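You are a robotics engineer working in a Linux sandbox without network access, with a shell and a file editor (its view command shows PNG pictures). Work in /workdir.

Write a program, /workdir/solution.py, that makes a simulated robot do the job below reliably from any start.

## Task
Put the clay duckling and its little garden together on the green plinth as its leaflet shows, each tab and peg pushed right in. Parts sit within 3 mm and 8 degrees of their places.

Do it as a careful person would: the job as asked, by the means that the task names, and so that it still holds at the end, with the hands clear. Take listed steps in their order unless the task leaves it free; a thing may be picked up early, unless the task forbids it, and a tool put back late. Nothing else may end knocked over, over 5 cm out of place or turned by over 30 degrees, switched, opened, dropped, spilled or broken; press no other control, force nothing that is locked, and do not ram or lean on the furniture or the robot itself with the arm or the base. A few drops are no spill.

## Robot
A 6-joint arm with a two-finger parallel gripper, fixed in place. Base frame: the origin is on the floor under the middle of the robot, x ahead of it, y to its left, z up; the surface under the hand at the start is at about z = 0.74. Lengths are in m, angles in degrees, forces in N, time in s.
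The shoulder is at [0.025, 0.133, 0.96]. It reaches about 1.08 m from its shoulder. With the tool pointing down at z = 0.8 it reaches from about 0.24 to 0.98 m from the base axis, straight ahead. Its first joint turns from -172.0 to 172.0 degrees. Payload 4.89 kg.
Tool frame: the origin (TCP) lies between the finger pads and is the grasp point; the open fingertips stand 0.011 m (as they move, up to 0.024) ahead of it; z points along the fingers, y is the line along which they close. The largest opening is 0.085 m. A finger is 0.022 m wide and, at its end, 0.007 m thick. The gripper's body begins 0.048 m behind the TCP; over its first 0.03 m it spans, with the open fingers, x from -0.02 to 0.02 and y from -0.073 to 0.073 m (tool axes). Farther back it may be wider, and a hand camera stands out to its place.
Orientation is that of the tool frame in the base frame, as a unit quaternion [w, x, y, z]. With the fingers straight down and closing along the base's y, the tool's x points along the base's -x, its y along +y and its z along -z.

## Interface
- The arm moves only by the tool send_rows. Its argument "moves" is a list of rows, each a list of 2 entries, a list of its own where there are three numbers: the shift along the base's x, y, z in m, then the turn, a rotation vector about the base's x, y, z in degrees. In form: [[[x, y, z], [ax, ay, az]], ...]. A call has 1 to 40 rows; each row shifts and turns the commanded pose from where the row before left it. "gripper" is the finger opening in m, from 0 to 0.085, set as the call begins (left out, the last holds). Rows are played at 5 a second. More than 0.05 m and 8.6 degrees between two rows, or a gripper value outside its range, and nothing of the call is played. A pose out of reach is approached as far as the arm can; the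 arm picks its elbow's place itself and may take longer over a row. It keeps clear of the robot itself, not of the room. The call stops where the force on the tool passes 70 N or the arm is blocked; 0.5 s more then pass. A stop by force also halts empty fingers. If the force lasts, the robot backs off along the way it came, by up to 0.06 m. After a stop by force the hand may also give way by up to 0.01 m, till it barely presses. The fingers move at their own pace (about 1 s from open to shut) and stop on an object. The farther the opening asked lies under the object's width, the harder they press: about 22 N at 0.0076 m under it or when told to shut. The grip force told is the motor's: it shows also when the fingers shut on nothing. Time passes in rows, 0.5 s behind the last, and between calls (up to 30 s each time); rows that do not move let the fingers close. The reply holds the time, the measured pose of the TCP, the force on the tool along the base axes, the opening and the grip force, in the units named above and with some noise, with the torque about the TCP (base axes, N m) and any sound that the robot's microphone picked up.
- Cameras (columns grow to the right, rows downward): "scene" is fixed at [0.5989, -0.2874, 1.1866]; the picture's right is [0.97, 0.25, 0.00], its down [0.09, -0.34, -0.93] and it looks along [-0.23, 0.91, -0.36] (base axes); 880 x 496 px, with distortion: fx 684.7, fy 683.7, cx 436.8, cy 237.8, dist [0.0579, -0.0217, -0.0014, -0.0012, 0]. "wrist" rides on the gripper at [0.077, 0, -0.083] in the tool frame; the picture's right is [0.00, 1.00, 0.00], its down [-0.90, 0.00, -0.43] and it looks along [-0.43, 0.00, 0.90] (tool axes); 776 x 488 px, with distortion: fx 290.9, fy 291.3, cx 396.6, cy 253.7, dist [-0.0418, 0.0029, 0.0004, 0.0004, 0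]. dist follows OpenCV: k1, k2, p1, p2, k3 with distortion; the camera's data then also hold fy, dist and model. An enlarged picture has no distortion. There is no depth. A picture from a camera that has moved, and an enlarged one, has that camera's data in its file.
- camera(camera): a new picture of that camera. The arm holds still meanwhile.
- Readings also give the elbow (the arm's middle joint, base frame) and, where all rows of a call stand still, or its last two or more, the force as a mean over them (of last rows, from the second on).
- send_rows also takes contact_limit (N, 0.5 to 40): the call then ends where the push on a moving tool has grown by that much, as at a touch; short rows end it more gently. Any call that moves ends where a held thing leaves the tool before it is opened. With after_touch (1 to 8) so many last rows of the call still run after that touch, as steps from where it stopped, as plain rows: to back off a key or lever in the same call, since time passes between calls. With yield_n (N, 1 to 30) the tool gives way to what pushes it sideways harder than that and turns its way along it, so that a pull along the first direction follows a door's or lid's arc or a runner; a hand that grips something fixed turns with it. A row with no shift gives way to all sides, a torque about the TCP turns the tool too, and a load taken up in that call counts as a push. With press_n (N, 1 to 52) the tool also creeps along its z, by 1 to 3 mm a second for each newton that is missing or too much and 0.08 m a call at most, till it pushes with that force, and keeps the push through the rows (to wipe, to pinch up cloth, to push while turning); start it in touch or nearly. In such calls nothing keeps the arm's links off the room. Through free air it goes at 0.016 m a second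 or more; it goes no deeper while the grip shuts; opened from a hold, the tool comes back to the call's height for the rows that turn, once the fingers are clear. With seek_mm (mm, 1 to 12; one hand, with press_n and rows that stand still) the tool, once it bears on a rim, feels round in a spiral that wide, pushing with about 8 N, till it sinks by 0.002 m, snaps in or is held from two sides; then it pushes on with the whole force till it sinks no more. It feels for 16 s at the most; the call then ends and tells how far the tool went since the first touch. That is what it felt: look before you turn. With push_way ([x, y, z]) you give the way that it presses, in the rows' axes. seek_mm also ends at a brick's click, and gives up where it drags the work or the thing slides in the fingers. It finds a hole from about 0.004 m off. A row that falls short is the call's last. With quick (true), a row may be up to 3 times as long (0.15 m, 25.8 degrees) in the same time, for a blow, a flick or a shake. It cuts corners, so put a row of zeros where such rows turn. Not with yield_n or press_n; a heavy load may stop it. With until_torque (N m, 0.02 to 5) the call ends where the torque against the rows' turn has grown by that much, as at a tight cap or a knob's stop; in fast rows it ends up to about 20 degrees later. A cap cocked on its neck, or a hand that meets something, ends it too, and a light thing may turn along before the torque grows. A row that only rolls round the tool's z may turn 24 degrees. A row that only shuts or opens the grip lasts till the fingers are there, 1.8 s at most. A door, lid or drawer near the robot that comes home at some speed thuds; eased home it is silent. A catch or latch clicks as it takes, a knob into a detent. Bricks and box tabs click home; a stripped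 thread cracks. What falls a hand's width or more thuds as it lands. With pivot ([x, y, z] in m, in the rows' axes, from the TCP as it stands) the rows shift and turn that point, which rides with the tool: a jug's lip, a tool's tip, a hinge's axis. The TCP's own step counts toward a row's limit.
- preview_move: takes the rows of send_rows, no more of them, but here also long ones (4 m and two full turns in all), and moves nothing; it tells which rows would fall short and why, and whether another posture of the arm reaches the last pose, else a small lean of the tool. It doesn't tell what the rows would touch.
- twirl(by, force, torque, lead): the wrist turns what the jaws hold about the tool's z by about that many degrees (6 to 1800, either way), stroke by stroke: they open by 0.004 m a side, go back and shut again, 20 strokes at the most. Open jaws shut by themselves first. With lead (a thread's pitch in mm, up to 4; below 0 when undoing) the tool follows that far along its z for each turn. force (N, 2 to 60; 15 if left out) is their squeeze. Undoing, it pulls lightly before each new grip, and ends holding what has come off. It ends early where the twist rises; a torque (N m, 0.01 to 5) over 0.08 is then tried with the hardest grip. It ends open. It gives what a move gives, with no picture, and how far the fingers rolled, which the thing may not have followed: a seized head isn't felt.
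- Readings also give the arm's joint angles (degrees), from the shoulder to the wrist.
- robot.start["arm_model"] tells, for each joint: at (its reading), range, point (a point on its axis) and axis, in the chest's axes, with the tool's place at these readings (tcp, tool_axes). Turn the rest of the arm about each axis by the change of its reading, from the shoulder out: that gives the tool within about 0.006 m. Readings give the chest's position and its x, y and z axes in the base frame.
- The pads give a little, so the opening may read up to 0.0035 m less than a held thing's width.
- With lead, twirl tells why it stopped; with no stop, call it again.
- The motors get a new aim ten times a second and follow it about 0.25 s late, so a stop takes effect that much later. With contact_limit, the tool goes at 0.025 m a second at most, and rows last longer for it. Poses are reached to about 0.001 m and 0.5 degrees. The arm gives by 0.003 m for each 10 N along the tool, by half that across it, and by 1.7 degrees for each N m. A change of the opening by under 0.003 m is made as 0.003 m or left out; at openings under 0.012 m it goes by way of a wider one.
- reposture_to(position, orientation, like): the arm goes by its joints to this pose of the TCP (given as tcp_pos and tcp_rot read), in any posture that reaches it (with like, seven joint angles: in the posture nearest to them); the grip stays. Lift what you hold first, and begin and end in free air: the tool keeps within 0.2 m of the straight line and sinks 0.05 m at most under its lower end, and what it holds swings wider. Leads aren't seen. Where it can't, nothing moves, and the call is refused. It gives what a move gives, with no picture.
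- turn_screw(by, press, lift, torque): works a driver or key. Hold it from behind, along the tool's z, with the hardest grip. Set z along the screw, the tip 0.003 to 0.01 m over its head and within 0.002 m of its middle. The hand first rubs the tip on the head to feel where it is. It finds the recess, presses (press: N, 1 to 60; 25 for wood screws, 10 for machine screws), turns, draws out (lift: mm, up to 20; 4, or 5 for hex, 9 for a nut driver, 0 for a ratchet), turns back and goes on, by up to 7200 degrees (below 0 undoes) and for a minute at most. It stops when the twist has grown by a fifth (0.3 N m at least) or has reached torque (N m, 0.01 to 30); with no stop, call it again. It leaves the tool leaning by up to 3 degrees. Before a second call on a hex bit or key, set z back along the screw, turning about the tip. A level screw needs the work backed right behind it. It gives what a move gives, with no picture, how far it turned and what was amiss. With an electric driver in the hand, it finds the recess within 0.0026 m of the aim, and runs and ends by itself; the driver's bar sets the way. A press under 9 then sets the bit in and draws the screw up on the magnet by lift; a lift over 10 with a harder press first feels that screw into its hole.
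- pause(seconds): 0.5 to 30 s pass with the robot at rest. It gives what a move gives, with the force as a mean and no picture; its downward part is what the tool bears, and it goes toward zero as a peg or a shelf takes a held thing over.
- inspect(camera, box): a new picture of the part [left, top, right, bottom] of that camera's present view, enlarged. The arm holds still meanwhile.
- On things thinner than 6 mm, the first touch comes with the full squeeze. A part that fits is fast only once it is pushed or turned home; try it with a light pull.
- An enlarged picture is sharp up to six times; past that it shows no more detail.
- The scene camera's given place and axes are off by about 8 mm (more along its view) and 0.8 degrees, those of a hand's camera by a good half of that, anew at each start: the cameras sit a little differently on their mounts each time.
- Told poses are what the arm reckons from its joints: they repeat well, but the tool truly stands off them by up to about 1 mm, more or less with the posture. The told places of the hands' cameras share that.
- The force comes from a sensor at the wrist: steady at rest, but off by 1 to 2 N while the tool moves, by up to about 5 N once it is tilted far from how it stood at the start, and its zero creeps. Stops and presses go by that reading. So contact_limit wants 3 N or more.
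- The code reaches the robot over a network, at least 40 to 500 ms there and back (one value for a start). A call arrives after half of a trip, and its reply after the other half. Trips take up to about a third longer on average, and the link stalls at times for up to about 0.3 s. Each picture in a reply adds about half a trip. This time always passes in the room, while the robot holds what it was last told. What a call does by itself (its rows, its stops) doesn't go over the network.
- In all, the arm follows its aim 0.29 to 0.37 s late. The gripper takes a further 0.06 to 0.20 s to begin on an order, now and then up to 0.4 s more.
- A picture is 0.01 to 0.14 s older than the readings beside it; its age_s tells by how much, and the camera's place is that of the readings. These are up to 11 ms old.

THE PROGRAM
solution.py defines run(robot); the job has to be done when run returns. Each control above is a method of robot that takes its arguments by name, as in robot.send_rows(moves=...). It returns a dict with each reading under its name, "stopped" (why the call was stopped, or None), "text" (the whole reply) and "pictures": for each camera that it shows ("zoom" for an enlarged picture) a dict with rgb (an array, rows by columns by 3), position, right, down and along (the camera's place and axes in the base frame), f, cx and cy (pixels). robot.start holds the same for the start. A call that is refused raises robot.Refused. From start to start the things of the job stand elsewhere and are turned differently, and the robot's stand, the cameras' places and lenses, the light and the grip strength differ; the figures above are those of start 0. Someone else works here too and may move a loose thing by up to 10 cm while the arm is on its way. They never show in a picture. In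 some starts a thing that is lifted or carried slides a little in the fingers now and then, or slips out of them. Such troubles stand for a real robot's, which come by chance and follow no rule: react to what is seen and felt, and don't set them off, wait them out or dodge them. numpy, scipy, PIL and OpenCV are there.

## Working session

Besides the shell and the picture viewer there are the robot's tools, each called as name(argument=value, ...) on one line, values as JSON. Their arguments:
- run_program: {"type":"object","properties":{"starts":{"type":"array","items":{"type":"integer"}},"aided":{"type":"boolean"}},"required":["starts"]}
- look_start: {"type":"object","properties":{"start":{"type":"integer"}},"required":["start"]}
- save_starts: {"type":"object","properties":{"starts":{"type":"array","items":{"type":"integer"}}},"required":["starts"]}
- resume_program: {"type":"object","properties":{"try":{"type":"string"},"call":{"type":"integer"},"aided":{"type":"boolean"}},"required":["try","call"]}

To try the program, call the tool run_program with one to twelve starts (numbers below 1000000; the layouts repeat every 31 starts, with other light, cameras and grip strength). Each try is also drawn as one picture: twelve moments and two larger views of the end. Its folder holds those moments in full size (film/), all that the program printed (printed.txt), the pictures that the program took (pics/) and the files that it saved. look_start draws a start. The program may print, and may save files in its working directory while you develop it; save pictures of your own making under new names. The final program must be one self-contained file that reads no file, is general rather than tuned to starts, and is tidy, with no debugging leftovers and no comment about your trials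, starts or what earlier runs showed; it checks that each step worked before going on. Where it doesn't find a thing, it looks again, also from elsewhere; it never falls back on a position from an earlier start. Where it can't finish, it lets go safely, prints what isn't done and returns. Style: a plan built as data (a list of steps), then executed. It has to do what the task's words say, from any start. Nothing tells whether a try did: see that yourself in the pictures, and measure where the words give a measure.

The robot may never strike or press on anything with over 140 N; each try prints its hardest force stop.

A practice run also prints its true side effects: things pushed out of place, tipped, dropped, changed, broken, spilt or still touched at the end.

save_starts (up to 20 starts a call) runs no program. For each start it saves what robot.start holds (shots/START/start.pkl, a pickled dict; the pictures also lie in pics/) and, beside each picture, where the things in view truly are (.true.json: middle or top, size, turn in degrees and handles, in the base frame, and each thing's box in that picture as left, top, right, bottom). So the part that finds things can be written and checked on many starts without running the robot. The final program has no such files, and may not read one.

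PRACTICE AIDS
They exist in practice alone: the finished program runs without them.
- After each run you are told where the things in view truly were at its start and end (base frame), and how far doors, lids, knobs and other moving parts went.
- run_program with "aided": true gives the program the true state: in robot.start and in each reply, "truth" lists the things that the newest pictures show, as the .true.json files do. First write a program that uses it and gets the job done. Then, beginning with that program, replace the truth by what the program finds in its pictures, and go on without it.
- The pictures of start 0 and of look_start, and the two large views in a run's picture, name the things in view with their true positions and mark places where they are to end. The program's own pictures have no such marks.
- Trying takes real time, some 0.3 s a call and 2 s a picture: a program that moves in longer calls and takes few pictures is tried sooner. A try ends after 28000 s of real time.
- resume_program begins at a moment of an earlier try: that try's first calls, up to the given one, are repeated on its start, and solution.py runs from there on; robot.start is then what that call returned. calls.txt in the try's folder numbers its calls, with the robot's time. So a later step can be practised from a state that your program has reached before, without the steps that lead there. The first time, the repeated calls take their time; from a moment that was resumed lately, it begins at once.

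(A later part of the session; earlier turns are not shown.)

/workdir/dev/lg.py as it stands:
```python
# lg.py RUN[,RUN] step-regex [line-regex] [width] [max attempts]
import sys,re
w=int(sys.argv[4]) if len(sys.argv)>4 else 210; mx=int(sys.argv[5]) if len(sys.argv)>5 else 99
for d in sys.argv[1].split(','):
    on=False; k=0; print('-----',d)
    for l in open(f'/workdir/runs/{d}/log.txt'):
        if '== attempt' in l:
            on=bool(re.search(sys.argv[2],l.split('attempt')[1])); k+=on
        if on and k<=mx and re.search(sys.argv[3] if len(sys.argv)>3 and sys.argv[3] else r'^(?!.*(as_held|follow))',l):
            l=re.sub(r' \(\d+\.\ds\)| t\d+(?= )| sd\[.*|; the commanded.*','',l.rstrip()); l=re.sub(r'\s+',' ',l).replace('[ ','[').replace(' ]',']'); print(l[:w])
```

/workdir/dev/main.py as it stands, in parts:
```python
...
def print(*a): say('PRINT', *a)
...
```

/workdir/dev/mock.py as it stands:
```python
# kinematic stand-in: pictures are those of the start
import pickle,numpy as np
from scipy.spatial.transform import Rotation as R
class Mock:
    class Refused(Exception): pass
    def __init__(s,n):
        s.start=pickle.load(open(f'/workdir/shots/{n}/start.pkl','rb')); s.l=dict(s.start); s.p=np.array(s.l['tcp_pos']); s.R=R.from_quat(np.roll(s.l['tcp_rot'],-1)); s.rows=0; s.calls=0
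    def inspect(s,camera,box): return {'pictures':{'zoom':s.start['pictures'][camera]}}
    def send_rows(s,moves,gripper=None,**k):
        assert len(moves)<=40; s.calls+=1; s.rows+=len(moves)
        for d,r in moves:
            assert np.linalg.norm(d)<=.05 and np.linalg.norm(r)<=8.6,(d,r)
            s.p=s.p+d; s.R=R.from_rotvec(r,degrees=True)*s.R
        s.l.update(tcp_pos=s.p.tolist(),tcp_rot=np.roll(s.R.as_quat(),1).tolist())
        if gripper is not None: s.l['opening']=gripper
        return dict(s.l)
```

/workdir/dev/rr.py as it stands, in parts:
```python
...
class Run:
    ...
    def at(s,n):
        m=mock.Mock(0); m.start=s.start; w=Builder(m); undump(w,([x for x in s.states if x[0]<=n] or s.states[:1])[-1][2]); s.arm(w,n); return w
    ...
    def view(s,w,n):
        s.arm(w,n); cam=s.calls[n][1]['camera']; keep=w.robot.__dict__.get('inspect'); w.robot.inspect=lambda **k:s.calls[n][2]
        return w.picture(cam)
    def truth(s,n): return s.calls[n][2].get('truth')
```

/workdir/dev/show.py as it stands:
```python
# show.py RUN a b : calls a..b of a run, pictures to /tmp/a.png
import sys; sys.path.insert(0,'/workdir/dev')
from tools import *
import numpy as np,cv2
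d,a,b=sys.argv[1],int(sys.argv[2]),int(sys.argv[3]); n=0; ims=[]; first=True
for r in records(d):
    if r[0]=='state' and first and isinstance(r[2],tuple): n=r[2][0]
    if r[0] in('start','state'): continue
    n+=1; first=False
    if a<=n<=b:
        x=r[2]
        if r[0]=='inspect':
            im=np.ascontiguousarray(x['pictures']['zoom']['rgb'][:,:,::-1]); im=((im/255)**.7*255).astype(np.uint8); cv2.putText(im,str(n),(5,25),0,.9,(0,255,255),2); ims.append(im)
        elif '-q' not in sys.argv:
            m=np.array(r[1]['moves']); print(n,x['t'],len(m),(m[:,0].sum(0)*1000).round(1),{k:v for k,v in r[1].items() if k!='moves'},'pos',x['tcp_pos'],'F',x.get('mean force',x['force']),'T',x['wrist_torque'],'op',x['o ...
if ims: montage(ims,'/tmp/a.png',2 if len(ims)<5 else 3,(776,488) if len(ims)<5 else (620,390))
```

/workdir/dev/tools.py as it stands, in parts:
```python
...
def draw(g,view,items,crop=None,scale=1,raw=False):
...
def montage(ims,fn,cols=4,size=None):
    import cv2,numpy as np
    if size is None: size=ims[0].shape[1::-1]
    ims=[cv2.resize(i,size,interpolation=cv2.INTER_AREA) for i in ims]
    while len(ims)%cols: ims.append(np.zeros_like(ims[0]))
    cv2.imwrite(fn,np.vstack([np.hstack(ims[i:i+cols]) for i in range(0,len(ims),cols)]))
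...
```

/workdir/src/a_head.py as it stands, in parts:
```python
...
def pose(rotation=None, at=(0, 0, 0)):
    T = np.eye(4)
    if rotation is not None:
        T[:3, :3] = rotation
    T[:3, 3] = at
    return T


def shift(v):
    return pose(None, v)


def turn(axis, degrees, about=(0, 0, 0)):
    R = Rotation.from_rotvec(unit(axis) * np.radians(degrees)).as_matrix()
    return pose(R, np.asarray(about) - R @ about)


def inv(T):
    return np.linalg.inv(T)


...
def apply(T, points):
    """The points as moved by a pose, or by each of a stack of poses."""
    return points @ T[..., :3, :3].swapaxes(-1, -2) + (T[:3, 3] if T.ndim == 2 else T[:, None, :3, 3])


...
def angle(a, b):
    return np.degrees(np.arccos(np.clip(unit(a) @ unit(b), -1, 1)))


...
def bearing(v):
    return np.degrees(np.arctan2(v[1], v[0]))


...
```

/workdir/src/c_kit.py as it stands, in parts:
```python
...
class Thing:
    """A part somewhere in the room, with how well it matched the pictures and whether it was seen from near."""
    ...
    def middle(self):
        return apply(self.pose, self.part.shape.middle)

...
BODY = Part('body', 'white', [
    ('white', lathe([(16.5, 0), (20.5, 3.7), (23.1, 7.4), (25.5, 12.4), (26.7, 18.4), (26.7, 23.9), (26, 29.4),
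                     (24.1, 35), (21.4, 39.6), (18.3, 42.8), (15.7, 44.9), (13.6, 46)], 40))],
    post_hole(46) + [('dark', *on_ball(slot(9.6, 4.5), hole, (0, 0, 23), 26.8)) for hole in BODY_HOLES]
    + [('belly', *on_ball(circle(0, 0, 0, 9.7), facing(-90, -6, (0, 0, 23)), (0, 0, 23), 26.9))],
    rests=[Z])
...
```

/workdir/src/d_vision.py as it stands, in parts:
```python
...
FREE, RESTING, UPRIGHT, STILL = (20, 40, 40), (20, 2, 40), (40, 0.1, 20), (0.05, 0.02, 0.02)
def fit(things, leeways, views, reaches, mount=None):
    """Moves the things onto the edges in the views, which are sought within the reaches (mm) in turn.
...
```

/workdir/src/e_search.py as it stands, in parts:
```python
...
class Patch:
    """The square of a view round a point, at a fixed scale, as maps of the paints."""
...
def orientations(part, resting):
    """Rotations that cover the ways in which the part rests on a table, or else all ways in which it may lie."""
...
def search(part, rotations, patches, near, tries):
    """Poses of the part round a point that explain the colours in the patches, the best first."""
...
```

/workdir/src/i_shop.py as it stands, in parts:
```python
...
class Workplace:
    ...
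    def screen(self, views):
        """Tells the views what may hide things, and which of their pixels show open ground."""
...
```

View /tmp/a.png

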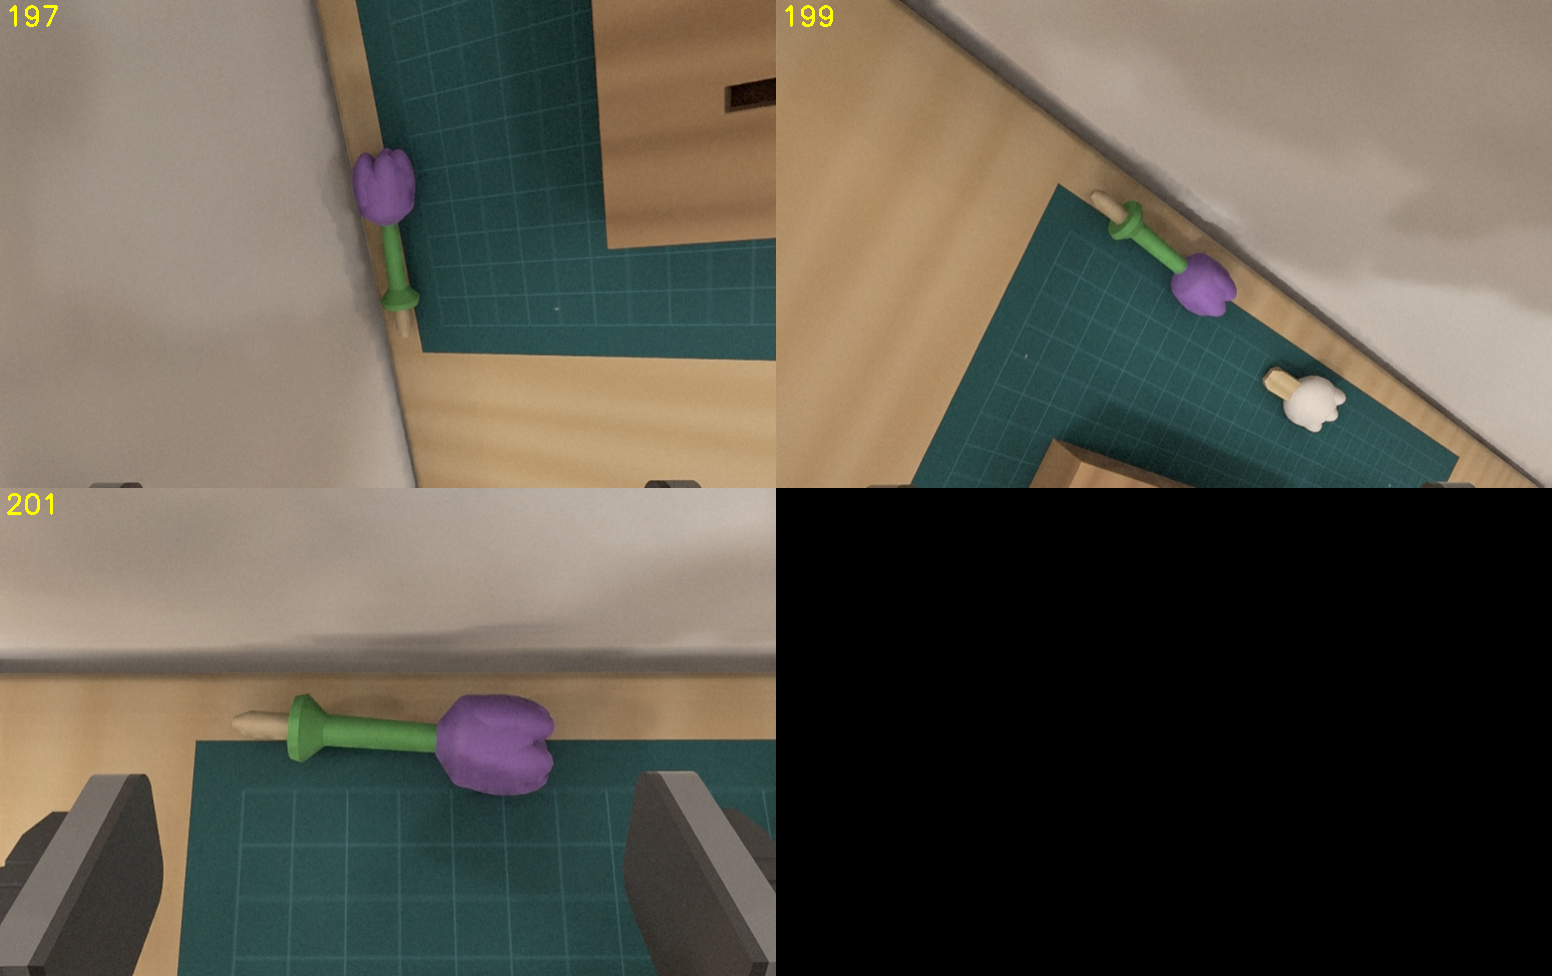

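```bash
cd /workdir && python3 dev/show.py 016_start5 431 434 -q; python3 - <<'E'
import sys; sys.path.insert(0,'/workdir/dev')
from rr import *
for s in range(12):
    if s==9: continue
    R=Run(f'016_start{s}',False); w=R.at([x for x in R.states if x[1]=='survey'][0][0])
    M=inv(w.mat.pose); tr={}
    for n in range(1,30):
        for t in R.truth(n) or []: tr[t['name'],tuple(np.round(t['centre'],2))]=t
    print(s,[(t['name'].split()[-1],(apply(M,np.array(t['centre']))[:2]*1000).round().tolist(),round(t['yaw']-bearing(w.mat.pose[:3,0]))) for t in tr.values() if apply(M,np.array(t['centre']))[0]<-.26], [(b.part.name[:4],(apply(M@b.pose,b.part.shape.points)[:,:2].min(0)*1000).round(),(apply(M@b.pose,b.part.shape.points)[:,:2].max(0)*1000).round()) for b in w.blocks])
E
```

```text
0 [] [('slot', array([-250., -113.]), array([-70.,   3.])), ('dril', array([-262.,   47.]), array([-58., 103.]))]
1 [('toadstool', [-298.0, 6.0], 112), ('ornament', [-262.0, 139.0], 218), ('wing', [-286.0, -153.0], -9)] [('slot', array([-250., -113.]), array([-70.,   3.])), ('dril', array([-262.,   47.]), array([-58., 103.]))]
2 [('foot', [-266.0, 153.0], -28), ('toadstool', [-290.0, 31.0], -131), ('wing', [-265.0, -25.0], 186), ('wing', [-278.0, -91.0], 170)] [('slot', array([-250., -113.]), array([-70.,   3.])), ('dril', array([-262.,   47.]), array([-58., 103.]))]
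3 [('foot', [-286.0, -9.0], 127), ('bobble', [-281.0, 137.0], 19)] [('slot', array([-250., -113.]), array([-70.,   3.])), ('dril', array([-262.,   47.]), array([-58., 103.]))]
4 [('foot', [-294.0, -143.0], 165), ('tulip', [-318.0, -115.0], 153), ('wing', [-301.0, -15.0], 181)] [('slot', array([-250., -113.]), array([-70.,   3.])), ('dril', array([-258.,   23.]), array([-50.,  97.]))]
5 [('ornament', [-298.0, -196.0], 64), ('wing', [-325.0, -186.0], 163), ('wing', [-282.0, 166.0], 82)] [('slot', array([-275., -127.]), array([-81.,  12.])), ('dril', array([-262.,   47.]), array([-58., 103.]))]
6 [('foot', [-292.0, -46.0], 48), ('wing', [-289.0, 194.0], 77), ('bobble', [-282.0, 35.0], 21)] [('slot', array([-250., -113.]), array([-69.,   3.])), ('dril', array([-261.,   47.]), array([-57., 103.]))]
7 [('tulip', [-298.0, 46.0], 67), ('wing', [-275.0, 158.0], 221), ('tail', [-285.0, -213.0], 153)] [('slot', array([-250., -113.]), array([-70.,   3.])), ('dril', array([-262.,   47.]), array([-58., 103.]))]
8 [('toadstool', [-298.0, -64.0], -117)] [('slot', array([-250., -113.]), array([-70.,   3.])), ('dril', array([-265.,   49.]), array([-57., 119.]))]
10 [('toadstool', [-271.0, -156.0], -67)] [('slot', array([-250., -113.]), array([-70.,   3.])), ('dril', array([-262.,   47.]), array([-58., 103.]))]
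11 [('toadstool', [-286.0, -21.0], 206), ('tail', [-279.0, -122.0], 191), ('bobble', [-289.0, 76.0], 161)] [('slot', array([-250., -113.]), array([-70.,   3.])), ('dril', array([-262.,   47.]), array([-58., 103.]))]
```

View /tmp/a.png

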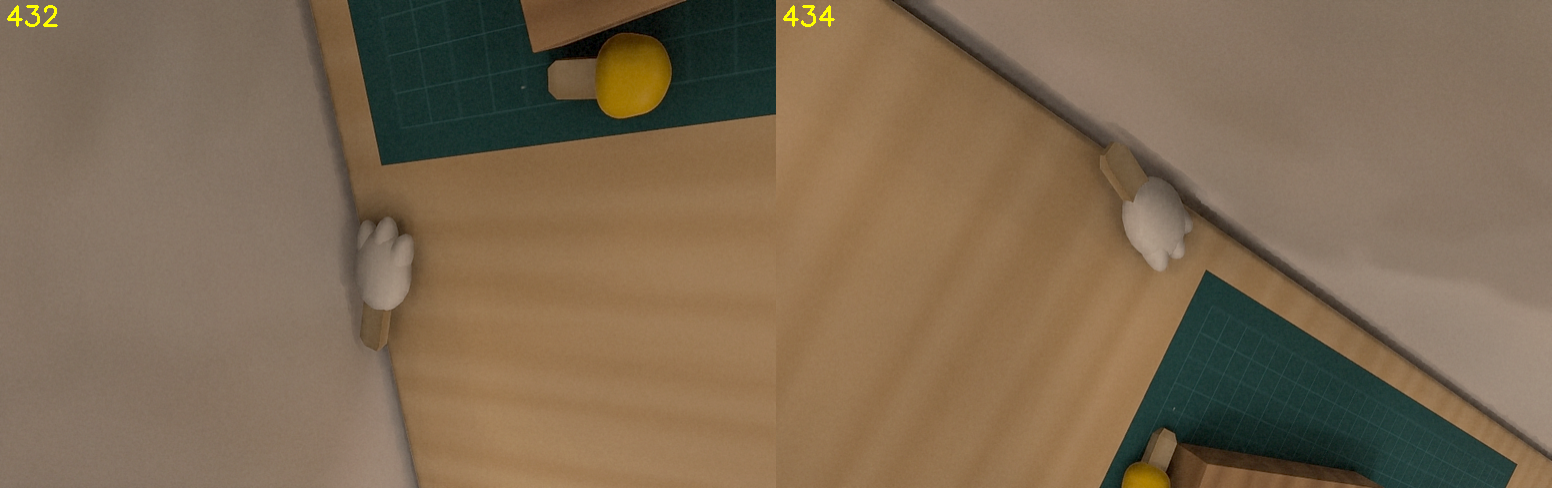

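```bash
cd /workdir && python3 dev/lg.py 016_start0 'body' '' 330 2; python3 dev/lg.py 016_start8 'right wing' 'compare|feel|PRINT' 260 2; python3 dev/lg.py 016_start6 'body' 'see_hold|PRINT|take' 200 2;  python3 dev/lg.py 016_start2 'right foot' 'grasp_for|see_hold|PRINT|take|lay' 130 14 | head -40
```

```text
----- 016_start0
#254 == attempt body
#258 find body s0.72 t0.2 y-87.8 [e[1.1 -0.3 0.2] y-88.0]
#258 grasp_for body cost 0.4 w53.4 lean 30>30 goal z0.762 y[-0.99 -0.13 -0.]
#263 take opening 54.5
#265 see_hold True body s0.58 t0.5 y-88.1 [e[1.1 -1. 1.] y-88.0] d[0.1 -0.26 -0.4] r[0.02 0.44 0.02]
#271 see_hold True body s0.64 t0.9 y-44.2 [e[0.4 -0.7 0.6] y-44.0] d[0.83 0.1 0.12] r[-0.73 -0.06 0.51]
#271 compare body s0.55 t1.9 y-44.2 [e[0.3 -0.9 0.6] y-44.0] | plinth s0.89 t0.2 y-44.3 [e[0.6 -0.2 -0.6] y-44.0] err 122.6 0.7 2.0
#274 see_hold True body s0.63 t1.1 y-44.1 [e[0.2 -0.4 0.2] y-44.0] d[0. -0.13 -0.06] r[0.94 0.16 -0.64]
#274 compare body s0.56 t0.3 y-44.2 [e[0.1 -0.6 0.1] y-44.0] | plinth s0.86 t0.2 y-44.3 [e[0.4 -0.1 -0.4] y-44.0] err 106.1 0.4 0.1
#282 feel gone 9.5/9.5: 1.1:0.3/0.5 2.6:0.3/0.6 4.0:0.2/0.7 6.2:0.8/1.3 7.1:0.5/0.7 8.6:0.5/0.3 9.5:0.3/0.3
#292 feel gone 8.4/81.7: 1.0:1.4/0.2 2.5:2.9/0.3 3.4:4.1/0.4 4.3:4.2/0.3 5.9:5.2/0.1 6.3:5.3/0.1 7.8:5.4/0.1 8.0:5.7/0.2 8.4:7.3/0.4
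PRINT body: the body does not go right in
#292 == attempt body
#294 see_hold True body s0.64 t0.4 y-44.2 [e[0.8 -0.8 0.9] y-44.0] d[-0.17 -0.55 -0.4] r[1.09 -0.1 -0.94]
#300 feel gone 2.2/5.9: 1.2:0.3/0.4 2.1:0.1/0.2 2.0:0.1/0.2 2.2:3.3/0.8
#302 lay_down body s0.64 t0.2 y-150.1 [e[0.2 -0.1 1.2] y-150.0]
#306 find body s0.74 t0.2 y-150.1 [e[0.9 -0.6 -0.1] y-150.0]
#306 grasp_for body cost 0.4 w53.4 lean 30>30 goal z0.762 y[0.13 -0.99 0.]
#311 take opening 54.5
#313 see_hold True body s0.70 t0.5 y-149.3 [e[0.8 0.1 -0.4] y-149.0] d[0.01 -0.6 0.05] r[0.39 0.4 -0.17]
#319 see_hold True body s0.71 t0.6 y-44.6 [e[0.1 -0.4 -0.8] y-44.0] d[0.91 0.61 1.06] r[0.06 0.43 0.14]
#319 compare body s0.67 t0.6 y-44.4 [e[0.2 -0.5 -0.6] y-44.0] | plinth s0.86 t0.2 y-44.3 [e[0.7 -0.2 -0.7] y-44.0] err 122.5 1.5 0.5
#322 see_hold True body s0.70 t0.7 y-44.1 [e[0.6 0.3 0.2] y-44.0] d[-0.14 -0.22 0.17] r[0.04 0.05 0.17]
#322 compare body s0.68 t0.5 y-44.0 [e[0.6 0.2 0.5] y-44.0] | plinth s0.84 t0.2 y-44.3 [e[0.5 -0.2 -0.5] y-44.0] err 106.5 0.6 0.5
#331 feel gone 10.2/9.5: 1.3:0.1/0.3 2.9:0.1/0.2 4.6:0.3/0.1 5.4:0.5/0.8 7.6:0.2/0.4 9.0:0.1/0.1 9.0:0.1/0.1 10.2:0.2/0.4
#337 feel gone 4.9/8.9: 1.7:0.2/0.5 3.1:0.1/0.2 4.6:0.5/0.3 4.7:3.3/0.6 4.9:7.4/2.0
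#341 compare body s0.59 t0.8 y-44.3 [e[0.8 0. 0.3] y-44.0] | plinth s0.79 t0.2 y-44.3 [e[0.4 -0.7 -0.3] y-44.0] err 0.1 0.8 0.7
----- 016_start8
#508 feel gone 0.0/2.5: 0.0:3.0/0.8
#518 compare wing s0.73 t61.5 y135.9 r1 [e[-0.4 -1.5 0.4] y136.0] | body s0.69 t1.0 y45.8 [e[0.2 -1.3 0.6] y46.0] err 36.4 0.2 0.7
#521 compare wing s0.72 t61.1 y136.1 r0 [e[0.1 -1.4 0.9] y136.0] | body s0.69 t1.2 y45.6 [e[0.3 -1.4 0.5] y46.0] err 19.1 0.3 0.5
#529 feel gone 9.4/9.5: 1.2:0.1/0.2 2.4:-0.2/0.3 3.6:-0.0/0.3 5.3:0.5/0.7 7.3:0.0/0.1 8.0:0.2/0.3 9.4:0.2/0.2
#533 feel gone 3.9/10.3: 1.8:0.2/0.1 2.6:-0.2/0.6 3.6:2.1/1.5 3.9:3.4/0.3
#537 compare wing s0.78 t65.6 y135.1 r1 [e[-0.1 -0.8 0.5] y135.0] | body s0.67 t1.2 y46.2 [e[-0.3 -1.5 0.4] y46.0] err 2.7 0.6 4.6
#541 compare wing s0.75 t65.1 y135.2 r2 [e[-0.4 -0.7 0.8] y135.0] | body s0.58 t1.2 y46.1 [e[-0.6 -1.1 0.9] y46.0] err 2.5 0.7 4.3
PRINT right wing: the wing does not sit right
#551 feel gone 0.2/6.5: 0.2:3.6/1.1
#555 compare wing s0.75 t64.8 y134.1 r2 [e[-0. -1.2 0.2] y134.0] | body s0.64 t1.2 y46.0 [e[-0.5 -1.4 0.5] y46.0] err 1.1 0.7 4.3
----- 016_start6
#455 take opening 54.2
#457 see_hold False body s0.31 t173.1 y149.7 [e[-0.7 0.4 -1.2] y148.0] d[0. 0. 0.] r[0. 0. -0.]
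PRINT body: the body has turned in the fingers
#459 see_hold False body s0.31 t173.0 y149.2 [e[-0.7 0.3 -1.2] y148.0] d[0. 0. 0.] r[0. 0. -0.]
#480 take opening 54.9
#482 see_hold True body s0.65 t0.4 y-8.9 [e[-1.1 0.3 0.3] y-9.0] d[-0.2 0.34 0.64] r[0. 0.14 0.3]
#488 see_hold True body s0.68 t0.5 y-67.7 [e[-0.3 1.4 0.2] y-68.0] d[0.27 0.61 0.1] r[0.35 0.33 0.42]
#491 see_hold True body s0.68 t0.2 y-67.4 [e[0. 0.5 0.4] y-67.0] d[-0.25 -0.32 0.47] r[-0.05 -0.1 -0.2]
----- 016_start2
#104 grasp_for foot cost 6.7 w22.3 lean 3>3 goal z0.741 y[0.92 0.38 -0.]
#115 take opening 22.0
#117 see_hold True foot s0.58 t49.1 y-177.8 [e[-0.8 -0.7 0.5] y179.0] d[-0.32 -0.52 -0.11] r[-2.19 -0.33 -0.06]
#126 lay_down foot s0.58 t49.2 y21.2 [e[-0.3 0.5 0.] y18.0]
#130 grasp_for foot cost 6.4 w22.7 lean 52>3 goal z0.750 y[0.95 0.31 0.01]
#138 take opening 22.4
#140 see_hold False foot s0.12 t50.4 y6.1 d[0. 0. 0.] r[0. -0. 0.]
PRINT right foot: the foot has turned in the fingers
PRINT right foot: the arm was stopped (stopped in row 1: the held thing left the tool)
#158 grasp_for foot cost 21.4 w22.3 lean 53>46 goal z0.755 y[0.92 0.38 0.]
#166 take opening 22.0
#168 see_hold True foot s0.63 t163.0 y-116.4 [e[-0.6 0.8 0.8] y-117.0] d[-0.02 0.07 0.03] r[0.08 0.03 0.16]
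#185 lay_down foot s0.63 t64.4 y-169.6 [e[-2.4 4.4 8.1] y170.0]
#189 grasp_for foot cost 7.3 w22.4 lean 0>0 goal z0.741 y[0.91 -0.39 0.11]
#194 take opening 22.0
#196 see_hold True foot s0.57 t50.2 y169.1 [e[0.6 0.4 0.1] y170.0] d[0.06 -0.34 -0.19] r[-0.24 1.05 0.76]
#204 lay_down foot s0.57 t49.3 y38.8 [e[-1.3 -0.4 0.2] y39.0]
#208 grasp_for foot cost 8.5 w22.4 lean 0>0 goal z0.742 y[0.93 -0.37 0.05]
#213 take opening 22.0
#215 see_hold True foot s0.55 t50.4 y38.1 [e[0.4 -0.6 0.9] y41.0] d[0.06 0.87 -0.18] r[1.47 0.35 1.]
#223 lay_down foot s0.55 t50.1 y-156.4 [e[-1.4 0.2 0.5] y-153.0]
#227 grasp_for foot cost 6.6 w22.5 lean 0>0 goal z0.741 y[0.92 -0.39 0.08]
#232 take opening 22.0
#234 see_hold True foot s0.48 t50.1 y-153.8 [e[0.4 0.1 0.4] y-153.0] d[-0.07 -0.69 -0.29] r[0.34 0.91 0.51]
#243 lay_down foot s0.48 t48.9 y-156.0 [e[0.5 0.1 0.3] y-156.0]
#247 grasp_for foot cost 9.9 w22.4 lean 7>12 goal z0.744 y[0.93 -0.36 0.06]
#257 take opening 21.6
#259 see_hold True foot s0.62 t50.7 y-156.3 [e[0.4 -0.5 0.3] y-156.0] d[0.14 -0.3 -0.26] r[-0.2 1.36 0.05]
#269 lay_down foot s0.62 t44.5 y-149.9 [e[-0.8 -1.2 1.4] y-148.0]
#273 grasp_for foot cost 7.0 w23.3 lean 0>0 goal z0.741 y[-1. 0. 0.]
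#278 take opening 23.1
#280 see_hold True foot s0.68 t43.9 y-148.4 [e[0.4 -0.8 -0.2] y-149.0] d[-0.11 0.45 -0.11] r[2.02 1.09 0.86]
#290 lay_down foot s0.68 t44.9 y45.0 [e[-2.5 1.1 -0.2] y44.0]
#294 grasp_for foot cost 7.0 w23.3 lean 0>0 goal z0.741 y[-1. 0. 0.]
#305 take opening 23.1
#307 see_hold True foot s0.72 t45.5 y44.3 [e[0.1 0.6 0.3] y45.0] d[0.05 -0.13 0.02] r[-0.38 -0.24 -0.15]
#317 lay_down foot s0.72 t45.4 y-150.1 [e[-0.7 0.4 -0.3] y-150.0]
#321 grasp_for foot cost 6.9 w23.2 lean 0>0 goal z0.741 y[1. -0.01 0.01]
#326 take opening 23.1
```

```bash
cd /workdir && for s in 0 8 11; do python3 dev/lg.py 016_start$s 'review' 'compare|PRINT' 200 | sed -e 's/|.* err/ err/'; done; grep -h '^time' runs/016_start{0,8,11}/log.txt
```

```text
----- 016_start0
#828 compare bobble s0.92 t0.7 y-135.9 [e[1.5 -0.3 -0.2] y104.0]  err -1.4 0.5 0.6
#828 compare hat s0.72 t0.3 y135.2 [e[1.1 -0.1 0.9] y-44.0]  err 0.1 0.3 0.2
#828 compare beak s0.68 t74.9 y-44.1 [e[1.3 -0.4 -0.3] y-44.0]  err 0.3 1.2 3.0
#828 compare wing s0.71 t64.1 y-137.6 r1 [e[1.6 -0. 0.8] y-138.0]  err 0.3 0.8 4.4
#828 compare wing s0.76 t63.7 y45.5 r-0 [e[1.1 -0.1 0.9] y-135.0]  err 0.3 1.4 4.4
#828 compare tail s0.74 t58.2 y135.6 [e[1.1 -0.7 0.6] y135.0]  err -0.3 0.9 3.7
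#828 compare egg s0.79 t1.1 y-151.1 [e[1.9 -0.6 0.8] y-174.0]  err 0.5 0.3 0.9
#828 compare tulip s0.63 t0.3 y-123.0 [e[1.2 -0.8 2.6] y-111.0]  err 0.4 0.4 0.4
#828 compare toadstool s0.72 t0.3 y-163.7 [e[1.3 -0.5 0.5] y126.0]  err 0.7 0.3 0.2
#828 compare foot s0.77 t2.2 y-28.8 [e[1.1 0.3 0.2] y-29.0]  err -0.1 0.2 2.1
#828 compare foot s0.70 t4.7 y-59.0 [e[1.6 -0.2 0.4] y-59.0]  err 0.1 0.4 4.7
----- 016_start8
#858 compare bobble s0.80 t0.5 y-32.1 [e[-0.2 -0.4 -0.2] y111.0]  err -1.5 0.3 0.0
#858 compare hat s0.70 t0.6 y45.6 [e[-0.5 -0.6 0.9] y46.0]  err -0.1 0.1 0.6
#858 compare beak s0.69 t75.7 y47.7 [e[-0.4 -1. -0.3] y47.0]  err 0.5 1.1 4.3
#858 compare wing s0.62 t63.8 y-42.8 r-1 [e[-0.8 -0.7 1.] y-43.0]  err 0.3 1.5 5.4
#858 compare wing s0.64 t64.3 y135.6 r0 [e[-0.7 -0.2 0.9] y136.0]  err 0.4 0.3 3.1
#858 compare tail s0.68 t58.3 y-134.2 [e[-0.3 -0.2 0.5] y-134.0]  err -0.2 0.8 3.6
#858 compare egg s0.78 t1.4 y42.4 [e[-0.5 -0.4 0.7] y83.0]  err 0.4 0.4 1.4
#858 compare tulip s0.55 t0.4 y87.8 [e[-0.2 -0.9 2.4] y11.0]  err 0.4 0.2 0.4
#858 compare toadstool s0.58 t0.0 y-45.7 [e[-0.6 -0.6 0.3] y122.0]  err 0.3 0.4 0.0
#858 compare foot s0.70 t5.3 y62.8 [e[-0.7 -0.8 0.5] y62.0]  err 0.0 0.4 5.4
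#858 compare foot s0.69 t2.6 y30.1 [e[-0.6 -0.7 0.4] y30.0]  err -0.1 0.1 2.6
----- 016_start11
#1052 compare bobble s0.91 t0.8 y-57.5 [e[-1.4 0.9 0.3] y-177.0]  err -1.4 0.5 0.4
#1052 compare hat s0.78 t0.3 y-134.6 [e[-0.7 0.6 1.3] y-134.0]  err -0.1 0.4 0.2
#1052 compare beak s0.70 t75.0 y47.5 [e[-0.7 0. 0.1] y46.0]  err 0.5 1.3 3.5
#1052 compare wing s0.63 t64.1 y-44.5 r-0 [e[-1.4 0.6 1.2] y-44.0]  err 0.2 1.5 5.0
#1052 compare wing s0.73 t64.2 y135.2 r0 [e[-1.6 0.3 1.4] y135.0]  err 0.4 0.3 3.3
#1052 compare tail s0.81 t58.8 y-133.7 [e[-1.2 0.7 1.1] y-134.0]  err -0.3 1.1 4.6
#1052 compare egg s0.87 t1.2 y-104.7 [e[-1.6 1.3 1.3] y-151.0]  err 0.4 0.4 1.1
#1052 compare tulip s0.61 t0.1 y-121.1 [e[-1.5 1. 2.9] y-157.0]  err 0.3 0.5 0.3
#1052 compare toadstool s0.72 t0.4 y-90.2 [e[-1. 0.6 0.8] y64.0]  err 0.6 0.2 0.2
#1052 compare foot s0.75 t4.7 y62.0 [e[-1.1 1.4 0.8] y62.0]  err 0.0 0.5 4.6
#1052 compare foot s0.75 t4.6 y30.4 [e[-1.3 1.1 0.8] y30.0]  err 0.1 0.6 4.4
time 1640.3 wall {'inspect': 367.1444025039673, 'send_rows': 2117.663681745529} cpu 208.060864299 rss 207
time 1729.0 wall {'inspect': 350.08814692497253, 'send_rows': 2098.5136959552765} cpu 293.245569757 rss 208
time 2065.1 wall {'inspect': 343.2074189186096, 'send_rows': 2582.9983744621277} cpu 271.803443534 rss 204
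```

```bash
cd /workdir && python3 dev/lg.py 016_start6 'body' '' 200 2 | head -12; cat > /tmp/h.py <<'E'
import sys; sys.path.insert(0,'/workdir/dev')
from rr import *
R=Run('016_start6')
n=[s[0] for s in R.states if s[1]=='body'][0]
w=R.at(n); old=[t for t in w.loose if t.part is BODY][0]
vs=[R.view(w,k) for k in range(n+1,n+8) if R.calls[k][0]=='inspect'][:2]
w.loose.remove(old); w.screen(vs); print(old.pose[2],old.score)
patches=[Patch(v,old.middle) for v in vs]; ims=[]
for lee in (RESTING,FREE):
    for T in search(BODY,orientations(BODY,lee is RESTING),patches,old.middle,6):
        t=Thing(BODY,T); y0=bearing(T[:3,0]); fit([t],[lee],vs,(4,3,2)); e=t.evidence; fit([t],[lee],vs,(2,1.5,1,.8,.7)); print(lee,round(y0),round(angle(t.pose[:3,2],Z)),round(bearing(t.pose[:3,0])),round(t.score,2),round(e*1000),round(t.evidence*1000))
t=Thing(BODY,shift([*old.middle[:2],.74])@turn(Z,145)); fit([t],[RESTING],vs,(4,3,2,1.5,1,.8,.7)); print(t.score,t.evidence,bearing(t.pose[:3,0]))
fit([old],[FREE],vs,(4,3,2,1.5,1,.8,.7)); print(old.score,old.evidence)
montage([draw(g,v,[x]) for x in (t,old) for v in vs],'/tmp/a.png',2)
E
python3 /tmp/h.py
```

```text
----- 016_start6
#441 == attempt body
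#445 find body s0.62 t176.7 y147.9 [e[-0.7 1.3 -0.6] y148.0]
#445 grasp_for body cost 18.9 w53.4 lean 53>67 goal z0.756 y[-0.61 0.79 0.]
#453 feel gone 3.9/4.1: 0.8:-0.5/0.6 1.9:-0.3/0.4 3.1:0.1/0.2 3.9:0.4/0.1
#455 take opening 54.2
#457 see_hold False body s0.31 t173.1 y149.7 [e[-0.7 0.4 -1.2] y148.0] d[0. 0. 0.] r[0. 0. -0.]
PRINT body: the body has turned in the fingers
#457 == attempt body
#459 see_hold False body s0.31 t173.0 y149.2 [e[-0.7 0.3 -1.2] y148.0] d[0. 0. 0.] r[0. 0. -0.]
#469 feel gone 5.6/5.7: 0.0:0.0/0.3 1.0:-0.6/0.4 2.3:-0.1/0.6 3.4:0.0/0.3 3.4:0.1/0.3 4.6:-0.2/0.4 5.6:-0.2/0.3
#471 lay_down body s0.31 t176.7 y-6.1 [e[3.1 -1.4 6.3] y-9.0]
[-0.01  0.    1.    0.74] 0.46079798698816554
(20, 2, 40) 174 0 174 0.05 -159 -193
(20, 2, 40) 78 0 81 0.07 -135 -172
(20, 2, 40) -96 0 -95 0.06 -135 -175
(20, 2, 40) -6 0 -4 0.06 -144 -181
(20, 2, 40) 30 0 40 0.06 -141 -174
(20, 2, 40) 102 0 104 0.09 -116 -159
(20, 40, 40) 39 68 44 0.09 -86 -127
(20, 40, 40) 159 154 142 0.45 -54 74
(20, 40, 40) 28 74 10 0.08 -96 -128
(20, 40, 40) 138 177 148 0.62 50 151
(20, 40, 40) -135 170 -121 0.36 -59 31
(20, 40, 40) -109 154 -121 0.15 -60 -74
0.09184034719141587 -0.1499682931347756 138.61472247004082
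0.16007566584738742 -0.0996598211340984
```

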